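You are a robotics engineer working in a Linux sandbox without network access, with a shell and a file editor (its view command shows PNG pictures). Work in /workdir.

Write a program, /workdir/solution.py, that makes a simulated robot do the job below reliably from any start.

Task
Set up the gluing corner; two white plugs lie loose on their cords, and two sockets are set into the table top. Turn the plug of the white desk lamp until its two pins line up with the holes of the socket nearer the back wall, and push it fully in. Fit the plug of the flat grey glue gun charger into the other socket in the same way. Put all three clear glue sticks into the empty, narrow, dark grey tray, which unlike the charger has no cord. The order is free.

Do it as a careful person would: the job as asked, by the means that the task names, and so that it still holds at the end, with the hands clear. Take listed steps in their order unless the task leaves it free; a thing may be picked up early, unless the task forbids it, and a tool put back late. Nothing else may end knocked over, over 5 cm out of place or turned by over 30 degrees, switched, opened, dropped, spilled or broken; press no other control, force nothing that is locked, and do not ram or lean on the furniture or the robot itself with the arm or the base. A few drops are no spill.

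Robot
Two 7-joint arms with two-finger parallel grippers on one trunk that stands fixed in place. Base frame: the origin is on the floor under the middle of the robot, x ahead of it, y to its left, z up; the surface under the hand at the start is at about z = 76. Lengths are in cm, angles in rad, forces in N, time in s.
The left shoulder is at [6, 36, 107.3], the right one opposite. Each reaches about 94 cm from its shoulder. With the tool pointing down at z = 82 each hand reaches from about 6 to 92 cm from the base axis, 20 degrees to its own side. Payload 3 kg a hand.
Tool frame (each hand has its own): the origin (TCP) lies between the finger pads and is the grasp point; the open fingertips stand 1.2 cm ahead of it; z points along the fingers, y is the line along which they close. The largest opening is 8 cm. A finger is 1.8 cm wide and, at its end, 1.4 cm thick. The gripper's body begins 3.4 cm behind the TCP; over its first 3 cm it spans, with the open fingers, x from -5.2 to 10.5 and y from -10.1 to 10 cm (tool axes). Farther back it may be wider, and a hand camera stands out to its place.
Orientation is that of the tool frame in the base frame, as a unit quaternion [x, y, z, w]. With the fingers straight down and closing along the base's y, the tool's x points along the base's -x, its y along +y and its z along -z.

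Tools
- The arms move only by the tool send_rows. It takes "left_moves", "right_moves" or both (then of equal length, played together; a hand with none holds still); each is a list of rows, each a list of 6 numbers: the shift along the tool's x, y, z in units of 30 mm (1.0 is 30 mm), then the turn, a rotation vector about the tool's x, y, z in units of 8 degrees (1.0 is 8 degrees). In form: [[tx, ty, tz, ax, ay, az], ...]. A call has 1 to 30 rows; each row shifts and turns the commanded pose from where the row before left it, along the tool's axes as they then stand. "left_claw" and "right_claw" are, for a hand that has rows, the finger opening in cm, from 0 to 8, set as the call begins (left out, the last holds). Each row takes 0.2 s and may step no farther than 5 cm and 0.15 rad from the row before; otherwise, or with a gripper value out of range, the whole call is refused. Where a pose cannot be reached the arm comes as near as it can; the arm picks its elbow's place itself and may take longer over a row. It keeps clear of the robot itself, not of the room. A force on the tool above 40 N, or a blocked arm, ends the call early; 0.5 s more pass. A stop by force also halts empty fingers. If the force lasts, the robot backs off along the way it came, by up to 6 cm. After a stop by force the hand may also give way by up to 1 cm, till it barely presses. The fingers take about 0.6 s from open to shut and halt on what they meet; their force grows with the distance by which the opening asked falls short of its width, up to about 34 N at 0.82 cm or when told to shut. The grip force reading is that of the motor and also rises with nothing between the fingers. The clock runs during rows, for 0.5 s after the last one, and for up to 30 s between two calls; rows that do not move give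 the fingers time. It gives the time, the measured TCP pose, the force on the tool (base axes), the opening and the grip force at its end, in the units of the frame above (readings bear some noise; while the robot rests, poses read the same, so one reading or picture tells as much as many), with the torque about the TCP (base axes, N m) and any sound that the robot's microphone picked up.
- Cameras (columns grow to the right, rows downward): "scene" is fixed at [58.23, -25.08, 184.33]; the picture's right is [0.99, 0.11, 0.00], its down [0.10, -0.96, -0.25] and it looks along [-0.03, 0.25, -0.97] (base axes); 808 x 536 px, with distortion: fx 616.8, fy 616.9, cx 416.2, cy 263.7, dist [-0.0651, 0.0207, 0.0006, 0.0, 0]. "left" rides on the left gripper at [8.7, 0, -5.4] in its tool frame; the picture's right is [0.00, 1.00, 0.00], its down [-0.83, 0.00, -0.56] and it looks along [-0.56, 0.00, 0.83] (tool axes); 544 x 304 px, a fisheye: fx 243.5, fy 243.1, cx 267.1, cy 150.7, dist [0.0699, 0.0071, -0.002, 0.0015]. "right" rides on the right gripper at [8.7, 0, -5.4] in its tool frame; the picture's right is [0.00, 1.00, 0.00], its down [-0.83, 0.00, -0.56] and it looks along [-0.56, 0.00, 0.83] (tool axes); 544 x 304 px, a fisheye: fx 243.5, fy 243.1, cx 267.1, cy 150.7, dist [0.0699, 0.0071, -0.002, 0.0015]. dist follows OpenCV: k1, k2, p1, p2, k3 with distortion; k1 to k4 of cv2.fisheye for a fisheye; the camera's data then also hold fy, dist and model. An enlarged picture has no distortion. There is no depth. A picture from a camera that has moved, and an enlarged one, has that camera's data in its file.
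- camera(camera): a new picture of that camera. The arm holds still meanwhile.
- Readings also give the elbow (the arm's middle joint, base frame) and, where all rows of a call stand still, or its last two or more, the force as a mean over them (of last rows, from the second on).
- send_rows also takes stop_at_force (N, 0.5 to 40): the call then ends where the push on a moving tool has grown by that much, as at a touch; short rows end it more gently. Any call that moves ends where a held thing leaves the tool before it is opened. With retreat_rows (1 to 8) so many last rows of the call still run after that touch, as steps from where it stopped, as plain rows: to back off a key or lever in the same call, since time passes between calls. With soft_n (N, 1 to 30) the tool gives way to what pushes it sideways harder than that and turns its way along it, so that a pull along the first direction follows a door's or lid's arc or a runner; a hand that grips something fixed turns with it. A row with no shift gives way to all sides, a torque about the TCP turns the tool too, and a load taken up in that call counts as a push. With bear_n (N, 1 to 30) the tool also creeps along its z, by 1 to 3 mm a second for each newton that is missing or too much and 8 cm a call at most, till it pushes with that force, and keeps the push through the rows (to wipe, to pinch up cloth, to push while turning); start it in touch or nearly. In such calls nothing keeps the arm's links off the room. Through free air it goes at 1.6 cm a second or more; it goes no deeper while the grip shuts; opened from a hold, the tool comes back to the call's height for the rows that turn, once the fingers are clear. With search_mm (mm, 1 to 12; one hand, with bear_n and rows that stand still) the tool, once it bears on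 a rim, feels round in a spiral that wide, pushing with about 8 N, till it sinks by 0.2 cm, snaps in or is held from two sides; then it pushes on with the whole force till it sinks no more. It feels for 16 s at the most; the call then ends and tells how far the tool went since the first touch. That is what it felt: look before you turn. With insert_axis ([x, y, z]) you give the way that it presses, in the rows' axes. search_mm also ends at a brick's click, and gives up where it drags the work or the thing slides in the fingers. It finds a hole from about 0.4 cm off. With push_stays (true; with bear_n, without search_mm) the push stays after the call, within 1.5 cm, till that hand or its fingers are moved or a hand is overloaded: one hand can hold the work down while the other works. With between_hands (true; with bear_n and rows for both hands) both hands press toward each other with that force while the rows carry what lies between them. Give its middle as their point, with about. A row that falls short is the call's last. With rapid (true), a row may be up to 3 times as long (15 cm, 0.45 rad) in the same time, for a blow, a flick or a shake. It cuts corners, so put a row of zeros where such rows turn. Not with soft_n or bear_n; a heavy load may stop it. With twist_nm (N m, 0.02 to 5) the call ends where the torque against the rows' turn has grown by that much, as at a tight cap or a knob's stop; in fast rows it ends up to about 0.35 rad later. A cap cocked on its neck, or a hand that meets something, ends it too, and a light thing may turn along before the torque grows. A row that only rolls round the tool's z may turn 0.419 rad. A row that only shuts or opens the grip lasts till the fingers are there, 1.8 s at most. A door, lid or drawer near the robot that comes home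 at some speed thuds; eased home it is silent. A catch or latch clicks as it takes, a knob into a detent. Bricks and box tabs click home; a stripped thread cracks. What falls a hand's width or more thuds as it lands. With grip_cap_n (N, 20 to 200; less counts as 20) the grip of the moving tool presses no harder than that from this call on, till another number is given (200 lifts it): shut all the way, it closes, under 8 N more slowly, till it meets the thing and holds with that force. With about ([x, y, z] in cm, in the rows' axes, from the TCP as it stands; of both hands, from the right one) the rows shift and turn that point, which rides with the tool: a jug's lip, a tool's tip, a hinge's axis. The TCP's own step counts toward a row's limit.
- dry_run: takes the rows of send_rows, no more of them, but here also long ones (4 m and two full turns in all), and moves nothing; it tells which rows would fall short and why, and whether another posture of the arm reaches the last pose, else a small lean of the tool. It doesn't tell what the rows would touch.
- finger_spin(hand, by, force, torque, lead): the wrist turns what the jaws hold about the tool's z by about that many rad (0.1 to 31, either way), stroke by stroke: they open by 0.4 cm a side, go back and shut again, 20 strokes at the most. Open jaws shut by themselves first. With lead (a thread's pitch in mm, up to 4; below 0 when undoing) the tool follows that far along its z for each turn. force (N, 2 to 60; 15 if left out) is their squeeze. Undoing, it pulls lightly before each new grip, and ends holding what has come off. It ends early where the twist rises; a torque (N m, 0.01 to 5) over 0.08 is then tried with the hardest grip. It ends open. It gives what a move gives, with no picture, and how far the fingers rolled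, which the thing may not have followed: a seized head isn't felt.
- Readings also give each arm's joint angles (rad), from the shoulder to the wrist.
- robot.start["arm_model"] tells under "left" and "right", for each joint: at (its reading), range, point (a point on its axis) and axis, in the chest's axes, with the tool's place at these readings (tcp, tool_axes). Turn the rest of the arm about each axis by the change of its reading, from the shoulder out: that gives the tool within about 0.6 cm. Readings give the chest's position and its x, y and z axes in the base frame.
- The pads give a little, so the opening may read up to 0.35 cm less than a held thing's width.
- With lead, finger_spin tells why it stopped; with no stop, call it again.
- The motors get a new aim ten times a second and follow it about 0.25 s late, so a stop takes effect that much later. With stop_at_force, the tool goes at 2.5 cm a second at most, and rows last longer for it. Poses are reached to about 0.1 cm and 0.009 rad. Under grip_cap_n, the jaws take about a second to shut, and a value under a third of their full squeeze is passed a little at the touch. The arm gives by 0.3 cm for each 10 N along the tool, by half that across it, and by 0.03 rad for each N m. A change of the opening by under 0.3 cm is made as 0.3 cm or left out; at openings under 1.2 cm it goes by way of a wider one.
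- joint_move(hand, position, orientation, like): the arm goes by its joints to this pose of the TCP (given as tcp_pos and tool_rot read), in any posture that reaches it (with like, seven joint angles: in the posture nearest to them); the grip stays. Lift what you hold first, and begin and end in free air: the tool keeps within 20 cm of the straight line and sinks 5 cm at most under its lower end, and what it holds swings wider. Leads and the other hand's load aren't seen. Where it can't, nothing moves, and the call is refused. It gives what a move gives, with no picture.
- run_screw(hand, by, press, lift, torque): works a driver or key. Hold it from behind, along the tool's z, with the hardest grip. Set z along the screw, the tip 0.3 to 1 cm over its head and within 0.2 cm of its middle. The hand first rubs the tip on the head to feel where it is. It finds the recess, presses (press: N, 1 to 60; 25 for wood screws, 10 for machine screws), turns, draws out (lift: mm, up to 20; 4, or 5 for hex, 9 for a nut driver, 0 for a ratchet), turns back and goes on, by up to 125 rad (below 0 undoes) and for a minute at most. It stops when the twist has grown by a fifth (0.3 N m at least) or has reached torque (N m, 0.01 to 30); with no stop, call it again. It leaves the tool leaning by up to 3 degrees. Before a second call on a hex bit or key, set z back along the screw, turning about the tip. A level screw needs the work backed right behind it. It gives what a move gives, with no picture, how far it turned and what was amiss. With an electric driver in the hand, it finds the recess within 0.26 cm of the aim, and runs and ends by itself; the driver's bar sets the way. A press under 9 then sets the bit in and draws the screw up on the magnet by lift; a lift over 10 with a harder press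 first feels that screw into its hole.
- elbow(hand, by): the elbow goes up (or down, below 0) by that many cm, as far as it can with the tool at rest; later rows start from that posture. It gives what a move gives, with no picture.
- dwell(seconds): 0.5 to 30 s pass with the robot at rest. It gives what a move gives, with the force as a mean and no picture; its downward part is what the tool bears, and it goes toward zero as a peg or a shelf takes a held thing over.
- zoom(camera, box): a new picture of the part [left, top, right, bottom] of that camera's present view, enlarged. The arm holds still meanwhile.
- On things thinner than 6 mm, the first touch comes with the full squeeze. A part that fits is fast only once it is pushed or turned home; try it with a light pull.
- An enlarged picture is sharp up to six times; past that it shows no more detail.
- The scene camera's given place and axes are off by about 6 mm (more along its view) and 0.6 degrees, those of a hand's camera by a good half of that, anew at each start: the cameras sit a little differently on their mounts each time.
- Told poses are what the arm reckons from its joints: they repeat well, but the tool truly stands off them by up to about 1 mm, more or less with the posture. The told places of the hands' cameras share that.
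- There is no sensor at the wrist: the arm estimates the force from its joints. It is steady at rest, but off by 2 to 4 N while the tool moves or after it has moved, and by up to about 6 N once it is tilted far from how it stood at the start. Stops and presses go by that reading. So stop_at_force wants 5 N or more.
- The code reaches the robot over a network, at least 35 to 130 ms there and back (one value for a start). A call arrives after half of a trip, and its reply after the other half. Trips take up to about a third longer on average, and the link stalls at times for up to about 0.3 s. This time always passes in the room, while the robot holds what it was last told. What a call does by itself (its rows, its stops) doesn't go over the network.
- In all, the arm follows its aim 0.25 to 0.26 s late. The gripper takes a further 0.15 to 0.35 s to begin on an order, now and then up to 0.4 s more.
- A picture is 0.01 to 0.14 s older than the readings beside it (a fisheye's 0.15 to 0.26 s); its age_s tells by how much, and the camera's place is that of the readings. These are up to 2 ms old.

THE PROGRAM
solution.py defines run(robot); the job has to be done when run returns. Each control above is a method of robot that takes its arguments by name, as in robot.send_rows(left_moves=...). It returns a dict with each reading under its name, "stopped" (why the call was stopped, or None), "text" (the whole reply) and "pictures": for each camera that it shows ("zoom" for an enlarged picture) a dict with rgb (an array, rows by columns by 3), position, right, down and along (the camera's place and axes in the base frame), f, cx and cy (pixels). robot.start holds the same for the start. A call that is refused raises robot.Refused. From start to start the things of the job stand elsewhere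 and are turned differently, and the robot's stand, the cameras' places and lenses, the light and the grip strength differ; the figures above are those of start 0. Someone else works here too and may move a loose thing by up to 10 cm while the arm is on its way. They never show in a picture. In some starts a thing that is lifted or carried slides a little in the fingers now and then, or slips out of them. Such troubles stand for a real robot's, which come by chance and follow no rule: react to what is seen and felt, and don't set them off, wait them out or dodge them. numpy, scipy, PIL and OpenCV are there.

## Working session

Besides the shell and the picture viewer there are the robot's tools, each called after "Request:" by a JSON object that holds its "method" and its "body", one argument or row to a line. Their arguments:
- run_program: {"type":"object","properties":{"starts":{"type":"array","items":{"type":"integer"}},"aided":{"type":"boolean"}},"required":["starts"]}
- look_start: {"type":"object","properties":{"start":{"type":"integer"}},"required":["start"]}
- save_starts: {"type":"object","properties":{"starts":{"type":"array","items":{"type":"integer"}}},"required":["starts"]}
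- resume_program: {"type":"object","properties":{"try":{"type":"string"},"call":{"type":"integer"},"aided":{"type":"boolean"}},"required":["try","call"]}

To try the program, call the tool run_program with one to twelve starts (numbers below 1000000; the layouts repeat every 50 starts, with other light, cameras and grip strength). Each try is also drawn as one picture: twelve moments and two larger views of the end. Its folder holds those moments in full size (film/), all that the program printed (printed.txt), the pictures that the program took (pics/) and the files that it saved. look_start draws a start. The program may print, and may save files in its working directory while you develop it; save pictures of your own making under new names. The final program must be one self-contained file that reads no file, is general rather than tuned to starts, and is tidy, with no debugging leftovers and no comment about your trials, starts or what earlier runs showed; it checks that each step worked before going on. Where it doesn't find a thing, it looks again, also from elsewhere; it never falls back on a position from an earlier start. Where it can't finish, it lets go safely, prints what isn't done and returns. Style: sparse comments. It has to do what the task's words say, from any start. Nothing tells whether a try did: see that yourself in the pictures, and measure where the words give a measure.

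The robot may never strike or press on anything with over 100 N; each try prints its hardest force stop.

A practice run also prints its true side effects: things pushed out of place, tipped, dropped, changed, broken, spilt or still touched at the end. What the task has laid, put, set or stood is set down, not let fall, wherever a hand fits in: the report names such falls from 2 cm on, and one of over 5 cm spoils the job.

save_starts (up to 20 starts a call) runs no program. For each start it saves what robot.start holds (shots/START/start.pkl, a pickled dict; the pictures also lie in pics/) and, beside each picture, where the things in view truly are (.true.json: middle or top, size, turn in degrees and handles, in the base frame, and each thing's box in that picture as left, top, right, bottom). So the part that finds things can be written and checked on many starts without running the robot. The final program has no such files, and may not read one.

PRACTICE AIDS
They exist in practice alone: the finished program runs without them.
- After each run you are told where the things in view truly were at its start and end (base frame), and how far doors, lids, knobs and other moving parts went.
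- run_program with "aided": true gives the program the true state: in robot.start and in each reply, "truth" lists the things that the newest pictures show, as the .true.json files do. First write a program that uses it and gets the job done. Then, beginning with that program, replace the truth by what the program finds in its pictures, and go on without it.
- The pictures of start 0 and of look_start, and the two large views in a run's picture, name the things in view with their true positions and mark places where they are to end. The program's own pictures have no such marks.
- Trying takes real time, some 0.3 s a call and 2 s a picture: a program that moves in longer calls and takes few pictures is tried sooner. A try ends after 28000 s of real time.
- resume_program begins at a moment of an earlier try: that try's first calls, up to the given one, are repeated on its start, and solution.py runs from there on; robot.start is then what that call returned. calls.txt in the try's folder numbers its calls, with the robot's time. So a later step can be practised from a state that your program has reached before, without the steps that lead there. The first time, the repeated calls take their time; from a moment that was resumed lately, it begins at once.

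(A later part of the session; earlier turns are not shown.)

```bash
cd /workdir && cat src/g_robot.py src/h_plan.py
```

```text
# ---------------------------------------------------------------- the robot

class Setback(Exception):
    """A step did not work out; the scene has to be looked at again."""


def waypoint(centre, frame):
    """A tool pose as six numbers: place, lean and azimuth."""
    swing, azimuth = swing_twist(frame)
    return np.concatenate([centre, swing[..., :2], azimuth[..., None]], -1)


def waypoint_frame(point):
    return from_swing_twist(point[..., 3:] * [1, 1, 0], point[..., 5])


def step_count(a, b, shift, turn):
    return int(np.ceil(max(norm((b - a)[..., :3]).max() / shift, norm((b - a)[..., 3:]).max() / turn)))


class Rig:
    """Passes calls on to the robot and keeps its latest readings."""

    def __init__(self, robot):
        self.robot, self.state = robot, dict(robot.start)
        self.arms = [Arm(self, "right"), Arm(self, "left")]
        self.overhead = Camera(self, "scene")

    def call(self, name, **arguments):
        try:
            reply = getattr(self.robot, name)(**arguments)
        except self.robot.Refused as refusal:
            raise Setback(f"{name} was refused: {refusal}")
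        if "clock" in reply:
            self.state = {key: value for key, value in self.state.items() if "mean" not in key}
            self.state.update(reply)
        note_call(name, arguments, reply)  # dbg
        return reply


class Camera:
    """Takes pictures and corrects them for the way the camera really sits."""

    def __init__(self, rig, name):
        self.rig, self.name = rig, name
        self.shift, self.turn = np.zeros(3), np.zeros(3)
        self.wide = View(rig.state["pictures"][name])

    def present(self):
        return self.wide.corrected(self.shift, self.turn)

    def picture(self):
        self.wide = View(self.rig.call("camera", camera=self.name)["pictures"][self.name])
        return self.present()

    def enlarge(self, low, high):
        size = self.wide.size
        extent = np.minimum(high - low, size)
        low = np.clip(low, 0, size - extent)
        box = [int(value) for value in (*low, *(low + extent))]
        reply = self.rig.call("zoom", camera=self.name, box=box)
        return View(reply["pictures"]["zoom"]).corrected(self.shift, self.turn)

    def zoom(self, point, radius):
        view = self.present()
        middle = view.project(point)
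        if not view.shows(point, -20):
            raise Setback(f"the {self.name} camera does not see the place")
        half = max(radius / norm(point - view.position) * view.focal[0] * 1.1, 45)
        half = half * np.array([1.5 if self.name == "scene" else 1, 1])
        return self.enlarge(middle - half, middle + half)

    def tiles(self, points, detail):
        """A plain picture, and enlarged ones that cover these points with pixels of about that size."""
        view = self.picture()
        px = view.project(points[view.shows(points, 0)])
        if not len(px):
            return [view]
        side = min(1, detail / view.pixel(points.mean(0))) * view.size
        low, high = px.min(0) - 4, px.max(0) + 4
        counts = np.ceil((high - low) / side).astype(int)
        side = (high - low) / counts
        corners = [low + side * at for at in np.ndindex(*counts)]
        return [view] + [self.enlarge(corner - 5, corner + side + 5) for corner in corners
                         if ((px > corner) & (px < corner + side)).all(1).any()]


class HandCamera(Camera):
    def __init__(self, arm):
        super().__init__(arm.rig, arm.name)
        self.arm, self.calibrated = arm, False
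        self.place, self.axes = arm.pose.local(self.wide.position), self.wide.axes @ arm.pose.frame

    def present(self):
        tool = self.arm.pose
        self.wide.position, self.wide.axes = tool.world(self.place), self.axes @ tool.frame.T
        return super().present()

    def calibrate(self):
        """Finds the camera's mounting error from the edges of the finger pads."""
        if self.calibrated:
            return
        tool, gap = self.arm.pose, self.arm.gap
        view = self.zoom(tool.centre, gap / 2 + 1.8)
        edge_map = EdgeMap(view, tool.centre, gap / 2 + 2.3)
        ends = np.concatenate([(PAD_EDGES + [0, gap / 2, 0]) * [1, side, 1] for side in (-1, 1)])
        share = np.linspace(0.1, 0.9, 6)[:, None, None]
        points = tool.world(ends[:, 0] + share * (ends[:, 1] - ends[:, 0])).reshape(-1, 3)
        tangents = np.tile(unit(ends[:, 1] - ends[:, 0]) @ tool.frame.T, (6, 1))

        def score(x, slack):
            shift, turn = x[:, None, :3] @ view.axes, rot(x[:, 3:] @ view.axes)
            seen_at = (points - view.position - shift) @ turn + view.position
            doubt = norm(x[:, :3] / 0.35) ** 2 + norm(x[:, 3:] / 0.005) ** 2
            return edge_map.support(seen_at, tangents, slack).mean(1) - 0.002 * doubt

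        x = np.zeros((5, 6))
        for slack, spread in ((0.2, 0.3), (0.08, 0.1), (0, 0.04)):
            x, values = climb(lambda x: score(x, slack), x, [spread] * 3 + [0.003] * 3, 9, 100)
        note("calibrate", self.name, x[0, :3], np.degrees(x[0, 3:]), values[0])  # dbg
        if values[0] > 0.4:
            self.shift, self.turn, self.calibrated = x[0, :3], x[0, 3:], True


class Arm:
    def __init__(self, rig, name):
        self.rig, self.name = rig, name
        self.side = 1 if name == "left" else -1
        self.chain = Chain(rig.state["arm_model"][name], np.array(rig.state["chest position"]))
        self.camera = HandCamera(self)

    def reading(self, key):
        return np.array(self.rig.state[f"{self.name}_{key}"], float)

    @property
    def pose(self):
        return Pose(self.reading("tcp_pos"), Rotation.from_quat(self.reading("tool_rot")).as_matrix())

    @property
    def point(self):
        return waypoint(self.pose.centre, self.pose.frame)

    @property
    def joints(self):
        return self.reading("joint angles")

    @property
    def gap(self):
        return float(self.reading("finger_gap"))

    @property
    def force(self):
        return self.reading("mean force" if f"{self.name}_mean force" in self.rig.state else "ft_force")

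    def send(self, rows, claw=None, **options):
        options[f"{self.name}_moves"] = np.asarray(rows, float).tolist()
        if claw is not None:
            options[f"{self.name}_claw"] = float(claw)
        return self.rig.call("send_rows", **options)

    def grip(self, claw):
        self.send(np.zeros((1, 6)), claw)

    def follow(self, path, claw=None, pace=1.0, **options):
        """Moves through waypoints, the first of which is the present pose; True if nothing stopped it."""
        points = [path[0]]
        for a, b in zip(path[:-1], path[1:]):
            if norm(b - a) > 1e-4:
                points += list(np.linspace(a, b, step_count(a, b, 4 * pace, 0.13 * pace) + 1)[1:])
        points = np.array(points + points[-1:] * (len(points) == 1))
        frames = waypoint_frame(points)
        rows = np.concatenate([turned(inv(frames[:-1]), np.diff(points[:, :3], axis=0)) / 3,
                               np.degrees(rotvec(inv(frames[:-1]) @ frames[1:])) / 8], 1)
        for first in range(0, len(rows), 30):
            if self.send(rows[first:first + 30], claw, **options)["stopped"]:
                return False
        return True

    def go(self, centre, frame=None, claw=None, pace=1.0, **options):
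        """A short, straight move."""
        start = self.point
        goal = waypoint(np.asarray(centre, float), self.pose.frame if frame is None else frame)
        goal[5] = start[5] + wrap(goal[5] - start[5])
        return self.follow([start, goal], claw, pace, **options)

    def nudge(self, shift, **options):
        """Shifts the commanded pose, which under load is not the measured one, and rests there."""
        count = int(norm(shift) / 0.3) + 1
        row = np.r_[shift @ self.pose.frame / 3 / count, 0, 0, 0]
        return self.send([row] * count + [np.zeros(6)] * 2, **options)


# ---------------------------------------------------------------- planning

BLOCKED = 50.0
HOVER = 7.0
TRANSIT_Z = TABLE_Z + 17


class Block:
    """An upright box, its upright edges rounded, that the arms keep clear of."""

    def __init__(self, pose, low, high, rounding=0.0):
        self.pose = Pose(pose.world(np.add(low, high) / 2), pose.frame)
        self.half, self.rounding = np.subtract(high, low) / 2, rounding

    def distance(self, points):
        x, y, z = np.moveaxis(np.abs(self.pose.local(points)) - self.half, -1, 0)
        x, y = x + self.rounding, y + self.rounding
        flat = np.hypot(np.maximum(x, 0), np.maximum(y, 0)) + np.minimum(np.maximum(x, y), 0) - self.rounding
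        return np.hypot(np.maximum(flat, 0), np.maximum(z, 0)) + np.minimum(np.maximum(flat, z), 0)


def clearance(blocks, centres, radii):
    """The least gap between each set of spheres and the table or a block."""
    gaps = centres[..., 2] - TABLE_Z
    for block in blocks:
        gaps = np.minimum(gaps, block.distance(centres))
    return gaps - radii


def hand_cost(blocks, centres, frames, gap, load=None):
    """Grows as the hand comes near something, and is huge where it would touch."""
    balls, radii, body = hand_spheres(gap)
    if load is not None:
        balls = np.concatenate([np.broadcast_to(balls, (len(load), *balls.shape)), load[..., :3]], 1)
        radii = np.concatenate([radii, load[0, :, 3]])
    gaps = clearance(blocks, balls @ inv(frames) + centres[:, None], radii)
    return crowding(gaps[:, :body].min(1), 1.5) + crowding(gaps[:, body:].min(1), 0.4)


def crowding(gap, wanted):
    return 2 * np.maximum(1 - gap / wanted, 0) ** 2 + (gap < 0) * (BLOCKED - 20 * gap)


def play(chain, joints, paths, blocks, gap, load=None):
    """Runs paths through the arm model; returns their costs and the postures they end in."""
    effort, risk, miss = np.zeros((3, len(paths)))
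    for leg, (a, b) in enumerate(zip(paths.swapaxes(0, 1)[:-1], paths.swapaxes(0, 1)[1:])):
        for point in np.linspace(a, b, step_count(a, b, 4.0, 0.22) + 1)[1:]:
            frames, before = waypoint_frame(point), joints
            joints, error = chain.track(joints, point[:, :3], frames)
            effort += np.abs(joints - before) @ [1, 1, 1, 1, 0.6, 0.6, 0.4]
            miss = np.maximum(miss, error)
            if leg:
                cost = hand_cost(blocks, point[:, :3], frames, gap, load if leg < paths.shape[1] - 2 else None)
                risk = np.maximum(risk, cost + crowding(clearance(blocks, *chain.links(joints)).min(1), 2.5))
    limit = np.minimum(joints - chain.low, chain.high - joints).min(1)
    return 0.1 * effort + risk + 6 * np.maximum(0.25 - limit, 0) + (miss > 0.4) * (BLOCKED + miss), joints


def routes(chain, joints, starts, goals, heights, blocks, gap, load=None):
    """The best way from each start to its goal: up, across and down. Returns costs, postures, paths."""
    options, extra = [], []
    turn = wrap(goals[:, 5] - starts[:, 5])
    for long_way, (rank, height), inward in itertools.product((0, 1), enumerate(heights), (0, 1)):
        end = goals.copy()
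        end[:, 5] = starts[:, 5] + turn - long_way * 2 * np.pi * np.sign(turn)
        up, over = starts.copy(), end.copy()
        up[:, 2] = np.maximum(starts[:, 2], height)
        over[:, 2] = np.maximum(end[:, 2], height)
        via = (up + over) / 2
        if inward:
            out = via[:, :2] - chain.shoulder[:2]
            via[:, :2] = chain.shoulder[:2] + unit(out) * np.clip(norm(out) - 6, 45, 62 if load is None else 90)[:, None]
            via[:, 5] = over[:, 5] if load is None else via[:, 5]
        options.append(np.stack([starts, up, via, over, end], 1))
        extra.append(0.3 * rank + 0.3 * inward + (load is not None) * 0.25 * (end[:, 5] - starts[:, 5]) ** 2)
    paths, costs = np.concatenate(options), np.concatenate(extra)
    owner = np.tile(np.arange(len(starts)), len(options))
    ends = joints[owner]
    wrist = ends[:, 6] - (paths[:, -1, 5] - paths[:, 0, 5]) + wrap(
        bearing(paths[:, -1, :3] - chain.shoulder) - bearing(paths[:, 0, :3] - chain.shoulder))
    likely = (wrist > chain.low[6] - 1.0) & (wrist < chain.high[6] + 1.0)
    costs[~likely] = np.inf
    played, ends[likely] = play(chain, ends[likely], paths[likely], blocks, gap,
                                None if load is None else load[owner[likely]])
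    costs[likely] += played
    best = costs.reshape(len(options), -1).argmin(0) * len(starts) + np.arange(len(starts))
    return costs[best], ends[best], paths[best]


class Choices:
    """A set of poses, each with a cost."""

    def __init__(self, rows):
        self.centres, self.frames, self.costs = (np.array(column, float) for column in zip(*rows))

    def __getitem__(self, k):
        return Pose(self.centres[k], self.frames[k], self.costs[k])


class Handling:
    """How a kind of thing is held: grasps in its own frame, finger openings and covering spheres."""

    def __init__(self, grasps, opening, release, spheres, lifts):
        self.grasps, self.opening, self.release = Choices(grasps), opening, release
        self.spheres, self.lifts = np.array(spheres, float), lifts

    def load(self, centres, frames):
        """The covering spheres in the tool frames of these grasps."""
        balls = (self.spheres[:, :3] - centres[:, None]) @ frames
        return np.concatenate([balls, np.broadcast_to(self.spheres[:, 3:], (*balls.shape[:2], 1))], -1)


def tip_depth(pitch):
    """How far the fingertips reach below the TCP when the tool leans."""
    return 1.2 * np.cos(pitch) + 0.9 * abs(np.sin(pitch))


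def pinches(axis, pitches, offsets, tips, offset_cost):
    """Grasps along a level axis of a thing, with the fingertips at a given height."""
    return [(heading(axis) * offset + UP * (tips + tip_depth(pitch)), tool_frame(axis + flip, pitch),
             1.5 * pitch ** 2 + offset_cost * offset ** 2)
            for flip in (0, np.pi) for pitch in np.radians(pitches) for offset in offsets]


PLUG = Handling(pinches(np.pi / 2, (-20, -10, 0, 10, 18, 25, 32, 39, 45, 50), (-1.1, -0.6, 0, 0.6, 1.1), -0.95, 1.0),
                5.4, 4.8, [(0, 0, 0, 2.4), (0, 0, -2.2, 1.0), (0, -3, 0, 0.8)], (82.5, 85.5))
STICK = Handling(pinches(0.0, (-15, 0, 15, 30, 42), (-3.5, -2, 0, 2, 3.5), -0.22, 0.15),
                 2.6, 1.4, [(x, 0, 0, 0.4) for x in (-4.7, -2.3, 2.3, 4.7)], (84.0, 92.0))
CHARGER = Handling(pinches(0.0, (-15, 0, 15, 30, 42), (-3.5, -2, 0, 2, 3.5), -0.5, 0.1),
                   8.0, 7.8, [(x, y, 0, 1.0) for x in (-5, 0, 5) for y in (-2.4, 2.4)], (80.5, 83.5))
CORD = Handling(pinches(0.0, (0, 15, 30, 42, 50), (0,), -0.2, 0.0),
                3.0, 2.5, [(0, 0, 0, 0.3)], (78.5, 81.0))


def standing_cost(arm, blocks, centres, frames, gap):
    spare = arm.chain.spare_reach(centres, frames)
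    costs = np.full(len(centres), np.inf)
    near = (spare > 0.1) & (frames[:, 2, 2] < -0.5)
    costs[near] = (hand_cost(blocks, centres[near], frames[near], gap)
                   + 2.5 * np.maximum(1 - spare[near] / 4, 0) ** 2)
    return costs


def pairings(arm, blocks, handling, thing, goals):
    """Cost of taking a thing with each grasp and leaving it at each goal, the way there aside."""
    grasps = handling.grasps
    picks = thing.world(grasps.centres), thing.frame @ grasps.frames
    costs = grasps.costs + standing_cost(arm, blocks, *picks, handling.opening)
    places = (goals.centres + turned(goals.frames, grasps.centres[:, None]), goals.frames @ grasps.frames[:, None])
    costs = costs[:, None] + goals.costs
    open_ = costs < BLOCKED
    costs[open_] += standing_cost(arm, blocks, places[0][open_], places[1][open_], handling.release)
    turn = wrap(bearing(goals.frames[:, :, 0]) - bearing(thing.frame[:, 0]))
    return costs, 0.25 * turn ** 2, waypoint(*picks), waypoint(*places)


Plan = collections.namedtuple("Plan", "cost arm grasp goal")


def plan_move(arms, blocks, handling, thing, goals):
    """The best arm, grasp and goal for moving a thing, or None."""
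    best = Plan(BLOCKED, None, None, None)
    for arm in arms:
        costs, turning, picks, places = pairings(arm, blocks, handling, thing, goals)
        order = np.argsort(costs + turning, axis=None)
        for first in range(0, 160, 32):
            g, k = np.unravel_index(order[first:first + 32], costs.shape)
            hopeful = costs[g, k] + turning[k] + 0.5 < best.cost
            if not hopeful.any():
                break
            g, k = g[hopeful], k[hopeful]
            used, which = np.unique(g, return_inverse=True)
            near = norm(picks[used, :3] - arm.pose.centre).min() < HOVER + 4
            coming, joints, _ = routes(arm.chain, np.tile(arm.joints, (len(used), 1)), np.tile(arm.point, (len(used), 1)),
                                       picks[used], (TABLE_Z + 9 if near else TRANSIT_Z,), blocks, handling.opening)
            total = costs[g, k] + coming[which]
            open_ = total < best.cost
            if not open_.any():
                continue
            g, k = g[open_], k[open_]
            load = handling.load(handling.grasps.centres[g], handling.grasps.frames[g])
            total = total[open_] + routes(arm.chain, joints[which[open_]], picks[g], places[g, k],
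                                          handling.lifts, blocks, handling.release, load)[0]
            i = total.argmin()
            if total[i] < best.cost:
                best = Plan(total[i], arm, handling.grasps[g[i]], goals[k[i]])
    return best if best.arm else None


def plan_carry(arm, blocks, handling, grasp, goals):
    """The best goal for a thing that is held, and the path of the tool there."""
    places = goals.centres + goals.frames @ grasp.centre, goals.frames @ grasp.frame
    costs = goals.costs + standing_cost(arm, blocks, *places, handling.release)
    ends = waypoint(*places)
    k = np.argsort(costs + 0.25 * wrap(ends[:, 5] - arm.point[5]) ** 2)[:32]
    k = k[costs[k] < BLOCKED]
    if not len(k):
        return None, None
    load = np.repeat(handling.load(grasp.centre[None], grasp.frame[None]), len(k), 0)
    ways, _, paths = routes(arm.chain, np.tile(arm.joints, (len(k), 1)), np.tile(arm.point, (len(k), 1)),
                            ends[k], handling.lifts, blocks, handling.release, load)
    best = (costs[k] + ways).argmin()
    note("carry cost", costs[k[best]], ways[best], "turn", np.degrees(paths[best, -1, 5] - paths[best, 0, 5]))  # dbg
    return (goals[k[best]], paths[best]) if costs[k[best]] + ways[best] < BLOCKED else (None, None)


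def plan_travel(arm, blocks, targets, gap):
    """Costs, end postures and paths of the empty hand going to each of these waypoints."""
    near = norm(targets[:, :3] - arm.pose.centre).min() < 5
    heights = (TABLE_Z + 9, TRANSIT_Z) if near else (TRANSIT_Z, TRANSIT_Z + 9)
    return routes(arm.chain, np.tile(arm.joints, (len(targets), 1)), np.tile(arm.point, (len(targets), 1)),
                  targets, heights, blocks, gap)
```

```bash
cd /workdir && cat src/i_scene.py src/b_kin.py dev/dbg.py dev/data.py dev/sets.py dev/mm.py dev/mont.py dev/build.py
```

```text
# ---------------------------------------------------------------- the scene

PLUGS = ("lamp", "charger")
CABINET_Z = TABLE_Z + 12


class Survey(list):
    """Pictures from one camera, to which a closer one is added where they show a place badly."""

    def __init__(self, camera, views):
        super().__init__(views)
        self.camera = camera

    def showing(self, point, radius, detail=0.1):
        def margin(view):
            px = view.project(point)
            return min(np.minimum(px, view.size - px).min() * view.pixel(point), radius)
        view = max(self, key=lambda view: margin(view) - 20 * view.pixel(point))
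        if margin(view) < min(radius, margin(self[0]) - 1) or view.pixel(point) > detail:
            if margin(self[0]) > 0 and self.camera:
                view = self.camera.zoom(point, radius)
                self.append(view)
        return view


def flat_gap(pose, half, points):
    """Level distance of points from a thing's footprint."""
    return box_distance(((points - pose.centre) @ yawed(bearing(pose.frame[:, 0])))[..., :2], half[:2])


class Scene:
    """What is known of the table: its frame lies at the far socket, x toward the wall."""

    def __init__(self, table):
        self.place(table)
        self.tray = None
        self.devices, self.plugs, self.cords, self.sticks = {}, {}, {}, []

    def place(self, table):
        self.table = table
        self.sockets = {"lamp": table, "charger": Pose(table.world([-SOCKET_SPACING, 0, 0]), table.frame)}

    def area(self):
        """Points spread over the part of the table where the work lies."""
        u, v = np.meshgrid(np.arange(-76, 9, 2.0), np.arange(-12, 63, 2.0))
        return self.table.world(np.stack([u, v, 0 * u], -1)[(u < -24) | (v < 35)])

    def on_table(self, points, margin):
        u, v, _ = np.moveaxis(self.table.local(points), -1, 0)
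        return (u > -72 - margin) & (u < 7.5 + margin) & (v > -8 - margin) & ((u < -22) | (v < 35))

    def outlet(self, name):
        return self.devices[name].world(OUTLET[name]) if name in self.devices else None

    def blocks(self, *without):
        table = self.table
        blocks = [Block(table, (8.5, -100, -5), (30, 100, 100)),
                  Block(table, (-37, -100, -50), (10, -14.5, 12)),
                  Block(table, (-9, -50, 0), (9, -19, 40)),
                  Block(table, (-16, 37, -1), (8, 75, 13)),
                  Block(table, (-61, 55.5, -1), (-52, 73, 13))]
        blocks += [Block(socket, (-4.2, -4.2, -1), (4.2, 4.2, 0)) for socket in self.sockets.values()]
        if "lamp" in self.devices:
            lamp = self.devices["lamp"]
            blocks += [Block(lamp, (-8, -8, 0), (8, 8, 3.0), 8), Block(lamp, (-2.5, -2.5, 0), (2.5, 2.5, 42), 2.5),
                       Block(lamp, (-3, -32, 33), (12, 3, 45))]
        if "charger" in self.devices and "charger" not in without:
            blocks.append(Block(self.devices["charger"], -CHARGER_HALF, CHARGER_HALF + [0, 0, 0.3]))
        if self.tray and "tray" not in without:
            blocks.append(Block(self.tray, -TRAY_HALF, TRAY_HALF))
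        return blocks + [Block(plug, (-1.8, -2.8, -3), PLUG_HALF, 0.5) for name, plug in self.plugs.items()
                         if name + " plug" not in without]

    def read_furniture(self, views):
        top = table_view(views, self.table, TABLE_Z + 1, 0.2)
        boxes = box_candidates(top, self.on_table(top.grid(), 2))
        trays = [fit_rims(views.showing(box.centre, 8), box, TRAY_RIMS, 1.0) for box in boxes[:2]
                 if box.dark > 0.45 and box.score > 0.5]
        self.tray = next((tray for tray in trays if tray.score > 0.2), None)
        self.devices = {}
        for floor, across in ((TABLE_Z, (-14, 45)), (CABINET_Z, (-45, -10))):
            top = table_view(views, self.table, floor + 2, 0.2, (-50, 9), across)
            lamp = find_lamp(top)
            if lamp and "lamp" not in self.devices:
                self.devices["lamp"] = lamp
        chargers = [fit_charger(views.showing(box.centre, 8), box) for box in boxes if box.dark < 0.55]
        note("boxes", [(round(float(b.score), 2), round(float(b.dark), 2)) for b in boxes], [t.score for t in trays], [c.score for c in chargers])  # dbg
        charger = max(chargers, key=lambda charger: charger.score, default=None)
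        if charger and charger.score > 0.8:
            self.devices["charger"] = charger

    def read_plugs(self, views):
        """Finds the loose plugs and tells them apart by following their cords."""
        top = table_view(views, self.table, TABLE_Z + 3.3, 0.12, (-62, 9), (-14, 38))
        found = []
        for guess in plug_candidates(top, self.on_table(top.grid(), 3), 7):
            plug = fit_plug([views.showing(guess.centre, 4)], guess.centre, 0.8)
            if plug.score > 0.25 and all(norm(plug.centre - other.centre) > 2.5 for other in found):
                found.append(Pose(plug.centre, plug.frame, plug.score + 0.5 * guess.score))
        found = sorted(found, key=lambda plug: -plug.score)[:4]
        found = [plug for plug in found if plug.score > found[0].score - 0.45]
        top = table_view(views, self.table, TABLE_Z + 1, 0.08, (-66, 9), (-14, 40))
        maps, grid = cord_maps(top), top.grid()
        covered = ~self.on_table(grid, -0.5)
        if "charger" in self.devices:
            covered |= flat_gap(self.devices["charger"], CHARGER_HALF, grid) < 0.4
        for plug in found:
            covered |= flat_gap(plug, PLUG_HALF, views[0].at_height(grid, plug.centre[2])) < 0.6
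        options = {name: [(-22.0, None, None)] for name in PLUGS}
        for plug in found:
            steps = trace_cord(top, maps, covered, plug.world(SLEEVE_END), -plug.frame[:, 1], 25)
            for name in PLUGS:
                outlet = self.outlet(name)
                score, path = (-10.0, np.zeros((0, 3))) if outlet is None else cord_to(
                    steps, views[0].at_height(outlet, top.origin[2]), CORD_LENGTH[name])
                options[name].append((max(score, -25) + 25 * (min(plug.score, 0.95) - 0.85), plug, path))
        note("plugs", [(self.table.local(p.centre)[:2].round().tolist(), round(p.score, 2), round(a[0], 1), round(b[0], 1), len(a[2]) / 2, len(b[2]) / 2) for p, a, b in zip(found, options["lamp"][1:], options["charger"][1:])])  # dbg
        pair = max((pair for pair in itertools.product(*options.values())
                    if pair[0][1] is None or pair[0][1] is not pair[1][1]), key=lambda pair: pair[0][0] + pair[1][0])
        self.plugs = {name: plug for name, (_, plug, _) in zip(PLUGS, pair) if plug}
        self.cords = {name: path for name, (_, plug, path) in zip(PLUGS, pair) if plug}

    def bare(self, points):
        """Where nothing known lies on the table."""
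        free = self.on_table(points, 1.0)
        things = [(self.tray, TRAY_HALF), (self.devices.get("charger"), CHARGER_HALF)]
        things += [(plug, PLUG_HALF + 1) for plug in self.plugs.values()]
        things += [(socket, PLATE_HALF) for socket in self.sockets.values()]
        for thing, half in things:
            if thing:
                free &= flat_gap(thing, half, points) > 0.7
        if "lamp" in self.devices:
            free &= norm((points - self.devices["lamp"].centre)[..., :2]) > 9.5
        cords = np.concatenate([np.zeros((1, 3)), *self.cords.values()])
        return free & (cKDTree(cords[:, :2]).query(points[..., :2], distance_upper_bound=2)[0] > 1.2)

    def sticks_in(self, top, views, count):
        """Likely sticks lying in a top view, the surest first."""
        sticks = []
        for guess in stick_candidates(top, self.bare(top.grid()), np.radians(np.arange(0, 180, 2.5)), count):
            stick = fit_stick(views.showing(guess.centre, 7), guess)
            stick.score *= min(guess.score / 0.55, 1)
            if self.tray and flat_gap(self.tray, TRAY_HALF, stick.world(np.outer((-4, 4), [1, 0, 0]))).max() < 2.2:
                stick.score *= 0.6
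            sticks.append(stick)
        note("sticks", [(self.table.local(s.centre)[:2].round(1).tolist(), round(float(s.score), 2)) for s in sticks])  # dbg
        return sorted((stick for stick in sticks if stick.score > 0.45), key=lambda stick: -stick.score)

    def read_sticks(self, views):
        top = table_view(views, self.table, TABLE_Z + STICK_RADIUS, 0.1, (-76, 0), (-12, 64))
        self.sticks = self.sticks_in(top, views, 8)


# ---------------------------------------------------------------- arm model

class Chain:
    """Kinematics of one arm, for whole batches of postures."""

    def __init__(self, model, chest):
        self.zero = np.array(model["at"])
        self.low, self.high = np.array(model["range"]).T
        self.points = np.array(model["point"]) + chest
        self.axes = unit(model["axis"])
        self.tcp = np.array(model["tcp"]) + chest
        self.frame = Rotation.from_matrix(np.array(model["tool_axes"]).T).as_matrix()
        self.shoulder = self.points[1]
        cross = np.cross(self.axes[:, None], np.eye(3)).transpose(0, 2, 1)
        self.cross, self.cross2 = cross, cross @ cross

    def forward(self, q):
        R, t = np.tile(np.eye(3), (len(q), 1, 1)), np.zeros((len(q), 3))
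        sin, cos = np.sin(q - self.zero), np.cos(q - self.zero)
        points, axes = [], []
        for i in range(7):
            points.append(R @ self.points[i] + t)
            axes.append(R @ self.axes[i])
            R = R @ (np.eye(3) + sin[:, i, None, None] * self.cross[i]
                     + (1 - cos[:, i, None, None]) * self.cross2[i])
            t = points[-1] - R @ self.points[i]
        return R @ self.tcp + t, R @ self.frame, np.stack(points, 1), np.stack(axes, 1)

    def track(self, q, p, R, rounds=3):
        """Least-change joint steps toward a pose, as the arm itself takes them."""
        low, high = self.low + 0.03, self.high - 0.03
        low[3] = 0.47
        for k in range(rounds + 1):
            now_p, now_R, points, axes = self.forward(q)
            slip = np.cross(now_R, R, axis=1).sum(2) / 2
            error = np.concatenate([(p - now_p) / 100, slip], 1)
            if k == rounds:
                return q, np.maximum(norm(p - now_p), 20 * norm(slip))
            J = inv(np.concatenate([np.cross(axes, now_p[:, None] - points) / 100, axes], 2))
            for _ in range(2):
                solved = np.linalg.solve(J @ inv(J) + 2e-5 * np.eye(6), error[..., None])
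                step = (inv(J) @ solved)[..., 0]
                free = ((q > low) | (step > 0)) & ((q < high) | (step < 0))
                if free.all():
                    break
                J = J * free[:, None]
            step *= np.minimum(1, 0.25 / (np.abs(step).max(1, keepdims=True) + 1e-9))
            q = np.clip(q + step, low, high)

    def spare_reach(self, p, R):
        """How much farther the arm could stretch with the tool at this pose."""
        z = R[..., 2]
        d = self.shoulder - p + 20.7 * z
        along = dot(d, z)
        return 71.95 - np.hypot(along, norm(d - along[..., None] * z) - 8.8)

    def links(self, q):
        """Spheres (centres, radii) that cover the arm from the shoulder to the flange."""
        p, R, points, axes = self.forward(q)
        shoulder, upper, elbow, wrist = (points[:, i] for i in (1, 2, 3, 5))
        fore = axes[:, 4] * np.sign(dot(axes[:, 4], wrist - elbow))[:, None]
        side, z = axes[:, 5], R[..., 2]
        balls = [(shoulder + f * (upper - shoulder), 6.5) for f in (0.3, 0.55, 0.8)]
        balls += [(elbow + s * axes[:, 3], 6.2) for s in (-5, 0, 5)]
        balls += [(wrist - s * fore, 5.8) for s in (32, 27, 22)]
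        balls += [(wrist - s * fore + 8 * side, r) for s, r in ((19, 3.6), (14, 3.4), (9, 3.8), (4, 4.4))]
        balls += [(wrist + s * side, 5.0) for s in (0, 4, 7.5)]
        balls += [(p - s * z, 4.7) for s in (13, 16.5, 20.7, 24.5)]
        return np.stack([c for c, _ in balls], 1), np.array([r for _, r in balls])


def hand_spheres(gap):
    """Spheres (centres in the tool frame, radii) that cover the hand, its camera and fingers."""
    balls = [(x, y, z, 1.2) for y in (-9, -6.8, -4.5, -2.2, 0, 2.2, 4.5, 6.8, 9)
             for z, w in ((-4.7, 0.8), (-7.2, 1.0), (-9.5, 1.6)) for x in (-w, w)]
    balls += [(x, y, z, 0.6) for x in (-4.7, -3.2) for y in (-1.4, 0, 1.4) for z in (-5.0, -6.4, -7.8)]
    balls += [(9.1, 0, -6.7, 2.2), (6.3, 0, -8.3, 1.0), (-4.6, 4.6, -12.6, 2.8), (-4.6, -4.6, -12.6, 1.0)]
    body = len(balls)
    for s in (-1, 1):
        balls += [(x, s * (gap / 2 + y), z, 0.4) for x in (-0.5, 0.5) for y in (0.4, 1.0) for z in (0.8, 0)]
        balls += [(0, s * (gap / 2 + y), z, r) for y, z, r in ((1.2, -1.2, 0.95), (1.8, -2.5, 1.05))]
    balls = np.array(balls)
    return balls[:, :3], balls[:, 3], body




import re as _re, time as _time
_S = {"clock": 0, "n": 0, "truth": None, "pic": 0}


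def _fmt(x):
    if isinstance(x, np.ndarray): return "[" + " ".join(_fmt(v) for v in x) + "]"
    if isinstance(x, (float, np.floating)): return f"{x:.2f}"
    if isinstance(x, (list, tuple)): return "(" + " ".join(_fmt(v) for v in x) + ")"
    return str(x)


def note(*a):
    with open("log.txt", "a") as f:
        f.write(f"[{_S['n']} {_S['clock']:.0f}s] " + " ".join(_fmt(x) for x in a) + "\n")


def note_call(name, arguments, reply):
    _S["n"] += 1
    _S["clock"] = reply.get("clock", _S["clock"])
    if reply.get("truth"): _S["truth"] = reply["truth"]
    if reply.get("stopped"): note("   stopped:", reply["stopped"][:110])
    for line in reply["text"].split("\n"):
        if name not in ("zoom", "camera") and not line.startswith(("left_", "right_", "chest", "clock", "right joints", "left joints", "stopped in", "stops so far")):
            note("   text:", line[:200])


def check(name, centre, frame=None):
    things = [t for t in _S["truth"] or [] if t["name"].endswith(name) and "centre" in t and t.get("size")]
    if not things: return
    t = min(things, key=lambda t: norm(np.array(t["centre"]) - centre))
    extra = [] if frame is None else ["yaw err", wrap(np.degrees(bearing(frame[:, 0])) - t["yaw"], 360 if "plug" in name else 180), "tilt", np.degrees(np.arccos(min(frame[2, 2], 1))), "true", t["tilt"]]
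    note("      TRUTH", t["name"], "err", centre - t["centre"], "z", t["centre"][2], *extra)
import sys,glob,json,os; sys.path.insert(0,'/workdir/dev')
from lib import load,frame
from mont import mont
def src(*names):
    return ''.join(open(f).read() for f in sorted(glob.glob('/workdir/src/*.py')) if not names or os.path.basename(f)[0] in names)
import cv2, numpy as np
def pic(f):
    d=json.load(open(f[:-4]+'.json')); d['rgb']=cv2.imread(f)[...,::-1].copy(); return d
def runpics(run):
    return [(os.path.basename(f)[:-4],pic(f)) for f in sorted(glob.glob(run+'/pics/*.png'))]
def truth(layout):
    d,T=load(layout%50); o,u,v=frame(T)
    g=lambda n:[t for t in T if t['name']==n and 'centre' in t]
    return dict(o=np.r_[o,76],ang=np.arctan2(u[1],u[0]),lamp=g('craft lamp plug')[0],chg=g('glue gun charger plug')[0],charger=(g('glue gun charger') or [None])[0],tray=(g('glue stick tray') or [None])[0],sticks=g('hot glue stick'),start=d)
def u8(x,lo,hi): return np.clip((x-lo)/(hi-lo)*255,0,255).astype(np.uint8)
import sys,time; sys.path.insert(0,'/workdir/dev')
from data import *
exec(src('a','c','d','e'))
def best_view(V,c): return max(V,key=lambda v:min(8,np.minimum(v.project(c),v.size-v.project(c)).min()*v.pixel(c))-20*v.pixel(c))
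def dataset(only=None):
  for r in sorted(glob.glob('/workdir/runs/009_*')):
    st=int(r[-3:])
    if only and st not in only: continue
    P=runpics(r); T=truth(st)
    V=[View(p) for n,p in P[3:-1]]
    g=Pose(T['o']+[0,0,.9],yawed(T['ang'])); s=fit_socket(best_view(V,g.centre),g,2.4)
    off=g.centre-s.centre
    for v in V: v.position=v.position+off
    yield st,T,V,Pose(g.centre,s.frame),P
import sys,glob; sys.path.insert(0,'/workdir/dev')
from mont import mont
run=glob.glob(f'/workdir/runs/{sys.argv[1]}*')[0]
cols=int(sys.argv[2]); sc=float(sys.argv[3]); ids=sys.argv[4:]
f=[glob.glob(f'{run}/pics/{int(i):03d}_*.png')[0] for i in ids]
mont(f,cols,'/workdir/dev/a.png',sc,ids)
import sys, cv2, numpy as np
def mont(files, cols, out, scale=1.0, labels=None):
    ims=[cv2.imread(f) if isinstance(f,str) else f for f in files]
    ims=[cv2.resize(i,None,fx=scale,fy=scale,interpolation=cv2.INTER_AREA if scale<1 else cv2.INTER_CUBIC) for i in ims]
    h=max(i.shape[0] for i in ims); w=max(i.shape[1] for i in ims)
    rows=(len(ims)+cols-1)//cols
    o=np.zeros((rows*h,cols*w,3),np.uint8)
    for k,i in enumerate(ims):
        if i.ndim==2: i=cv2.cvtColor(i,cv2.COLOR_GRAY2BGR)
        i=i.copy()
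        if labels: cv2.putText(i,str(labels[k]),(5,20),0,0.6,(0,255,255),2)
        o[k//cols*h:k//cols*h+i.shape[0],k%cols*w:k%cols*w+i.shape[1]]=i
    cv2.imwrite(out,o)
import sys,glob
s=''.join(open(f).read() for f in sorted(glob.glob('/workdir/src/*.py')))
if 'final' in sys.argv: s=''.join(l for l in s.splitlines(True) if not l.rstrip().endswith('# dbg'))
else: s+=open('/workdir/dev/dbg.py').read()
compile(s,'solution.py','exec')
open('/workdir/solution.py','w').write(s); print(len(s.splitlines()),'lines')
```

```bash
cd /workdir && python3 dev/mm.py 010_start0 3 0.9 19 23 29 35 47 51 && ls runs/010_start13/pics | grep png | tr '\n' ' '
```

```text
000_left.png 000_right.png 000_scene.png 001_scene.png 002_zoom.png 004_zoom.png 005_zoom.png 006_zoom.png 010_scene.png 011_zoom.png 012_zoom.png 013_zoom.png 014_zoom.png 015_zoom.png 016_zoom.png 017_zoom.png 018_zoom.png 022_zoom.png 028_zoom.png 030_zoom.png 031_zoom.png 034_zoom.png 054_zoom.png 058_zoom.png 061_scene.png 062_zoom.png 063_zoom.png 064_zoom.png 065_zoom.png 066_zoom.png 067_zoom.png 068_zoom.png 071_zoom.png 077_zoom.png 081_zoom.png 082_zoom.png 084_zoom.png 101_zoom.png 105_scene.png 106_zoom.png 107_zoom.png 108_zoom.png 109_zoom.png 110_zoom.png 111_zoom.png 112_zoom.png 115_zoom.png 120_zoom.png 123_zoom.png 124_zoom.png 126_zoom.png 143_zoom.png 147_scene.png 148_zoom.png 149_zoom.png 150_zoom.png 151_zoom.png 152_zoom.png 153_zoom.png 154_zoom.png 155_zoom.png 158_zoom.png 163_zoom.png 165_zoom.png 166_zoom.png 169_zoom.png 184_zoom.png 188_scene.png 189_zoom.png 190_zoom.png 191_zoom.png 192_zoom.png 193_zoom.png 194_zoom.png 195_zoom.png 196_zoom.png 197_zoom.png 
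```

View /workdir/dev/a.png

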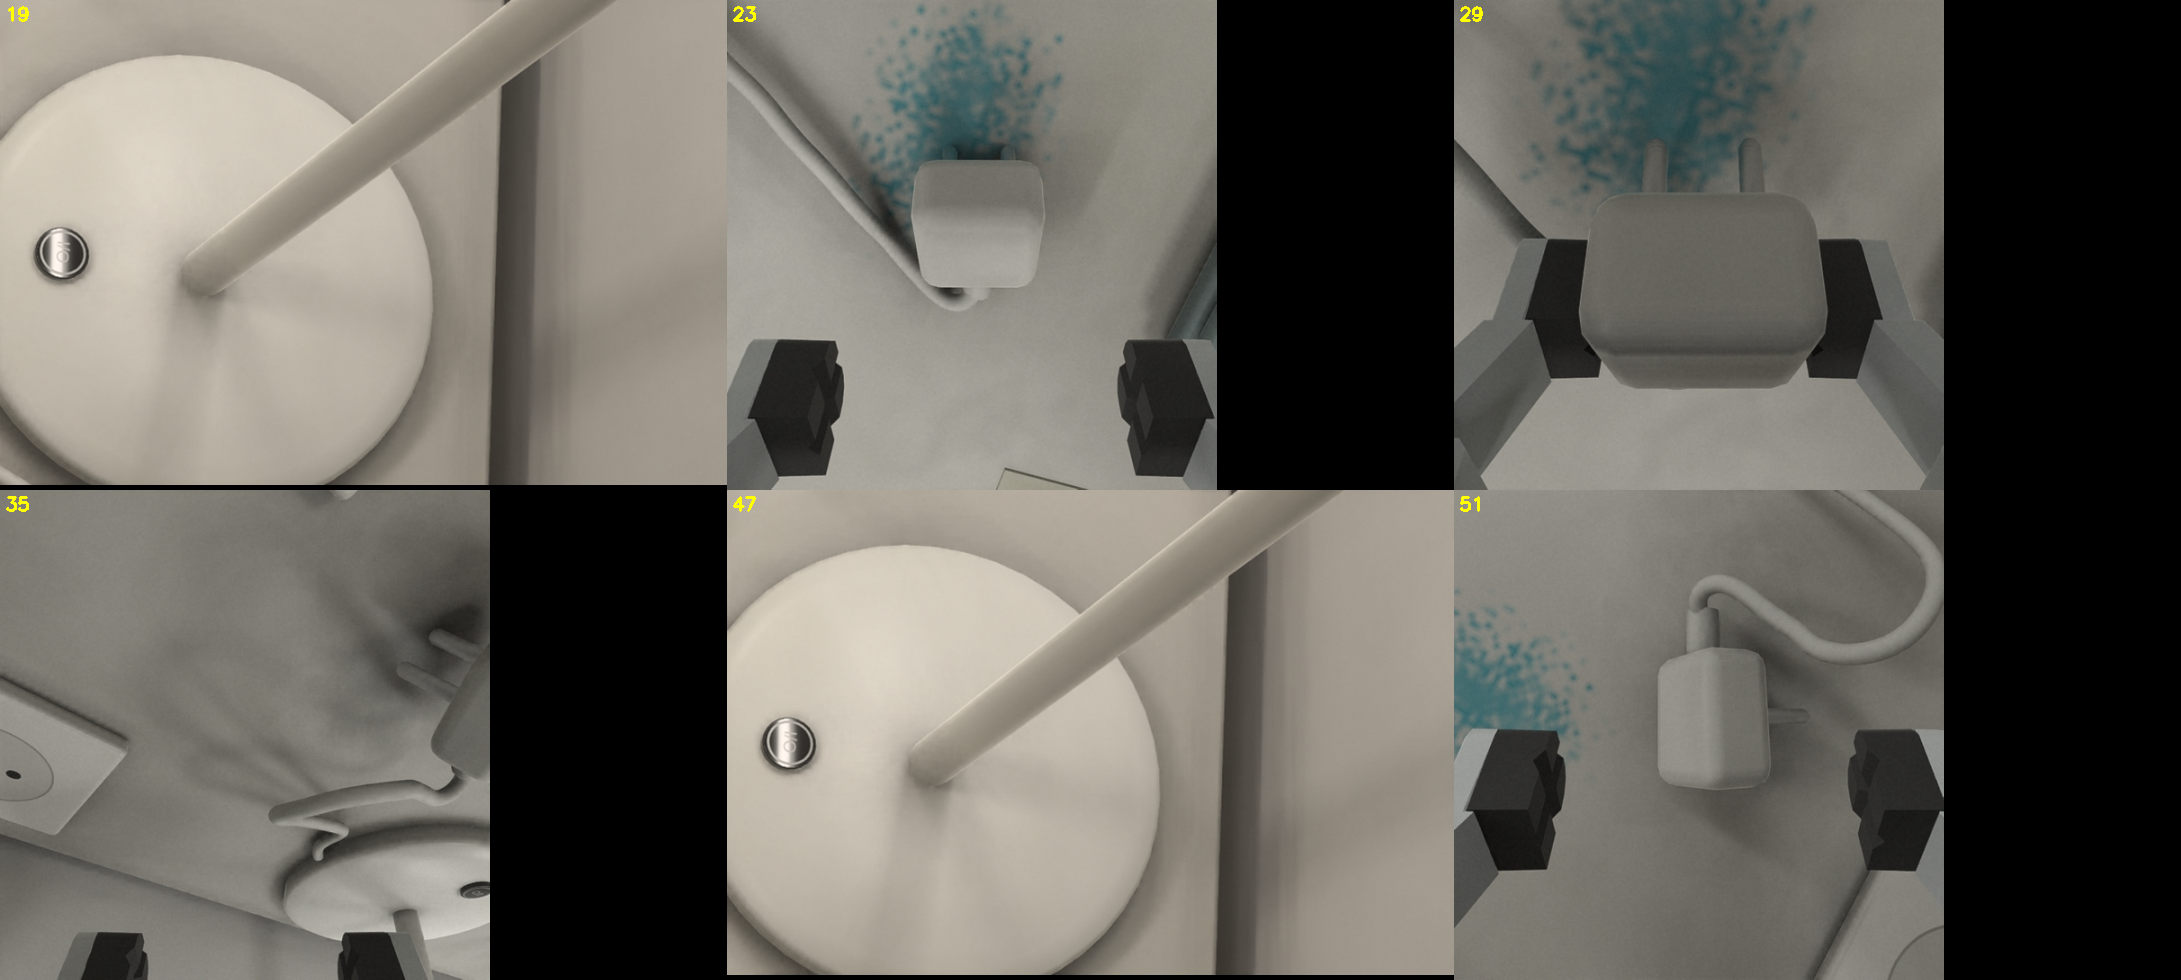

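```bash
cd /workdir && python3 dev/mm.py 010_start13 3 0.8 71 81 84 101 115 58 && grep -n "" runs/010_start13/calls.txt | sed -n 84,100p | cut -c1-250
```

```text
84:84 119.0 s send_rows
85:85 120.2 s send_rows
86:86 120.3 s zoom
87:87 122.4 s send_rows
88:88 126.8 s send_rows
89:89 126.9 s camera
90:90 127.0 s zoom
91:91 127.1 s zoom
92:92 127.2 s zoom
93:93 127.3 s zoom
94:94 127.4 s zoom
95:95 127.5 s zoom
96:96 129.2 s zoom
97:97 140.7 s send_rows
98:98 140.8 s zoom
99:99 142.8 s send_rows
100:100 144.7 s send_rows
```

View /workdir/dev/a.png

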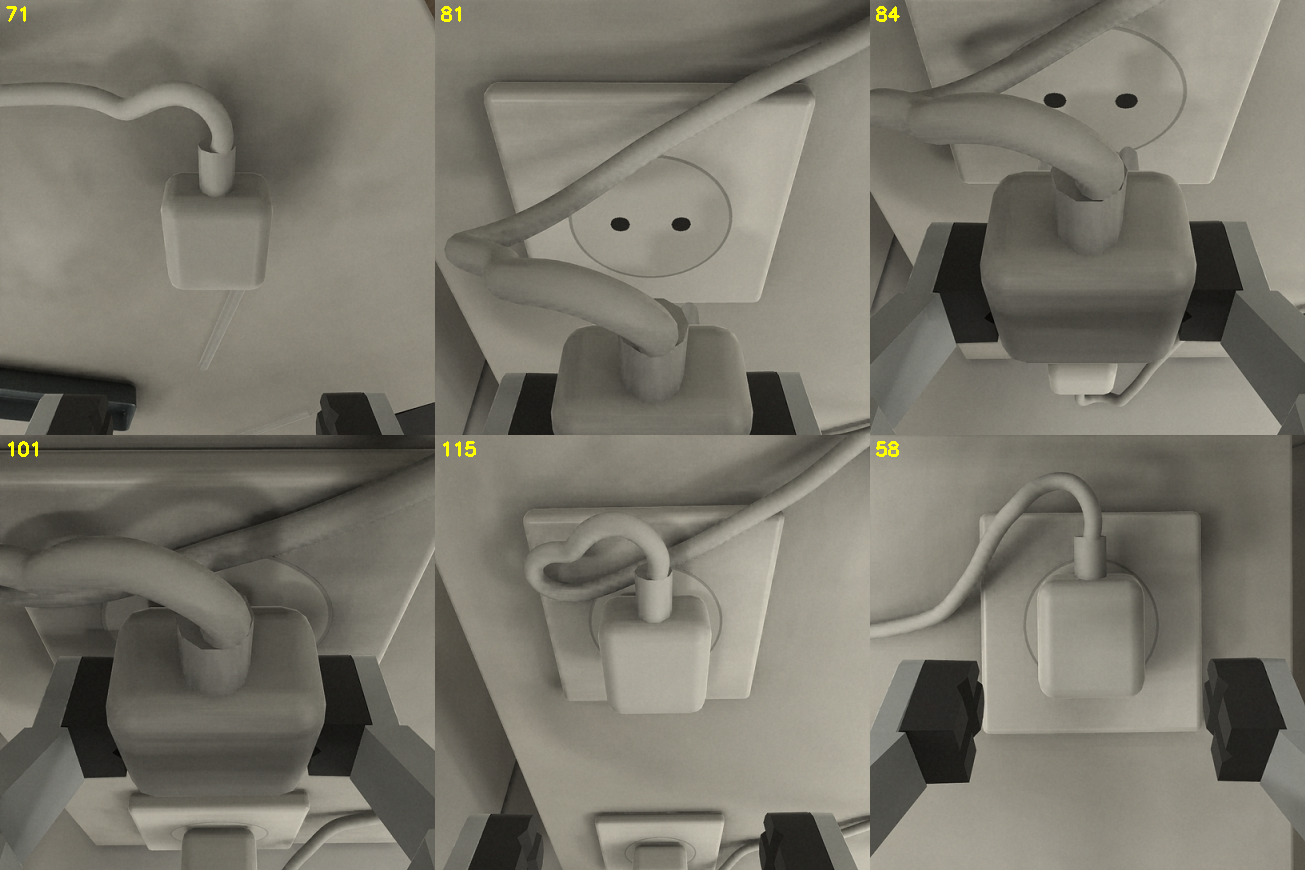

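```bash
cd /workdir && cat > dev/e5.py <<'EOF'
import numpy as np
from scipy.spatial.transform import Rotation as Ro
def run(robot):
    S=dict(robot.start)
    def R(): return Ro.from_quat(S['right_tool_rot']).as_matrix()
    def show(t,r):
        S.update(r)
        tr=[(x['centre'],x['tilt']) for x in r.get('truth',[]) if x['name']=='glue gun charger plug' and 'centre' in x]
        print(t,r.get('right_tcp_pos'),r.get('right_mean force'),r.get('right_wrist_torque'),r.get('right_finger_gap'),r.get('stopped'),'snap' in r['text'],tr)
    def mv(d,n=1,**k):
        row=list(np.array(d)@R()/3/n)+[0,0,0]
        r=robot.send_rows(right_moves=[row]*n+[[0]*6]*2,**k); show(d,r); return r
    mv([0,0,0])
    for i in range(3):
        r=mv([0,0,-0.1])
        if r['stopped'] or 'snap' in r['text']: break
    show('cam',robot.camera(camera='right'))
    mv([0,0,1.0],3)
    mv([0,0,0],right_claw=4.8)
    mv([0,0,3],3)
    show('cam',robot.camera(camera='right'))
    mv([0,0,0],3,right_claw=0)
    mv([0,0,-3],10,stop_at_force=8)
    for i in range(10):
        r=mv([0,0,-0.2])
        if r['stopped'] or 'snap' in r['text']: break
    mv([0,0,3],3)
    show('cam',robot.camera(camera='right'))
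EOF
cp dev/e5.py solution.py
```

```text
(no output)
```

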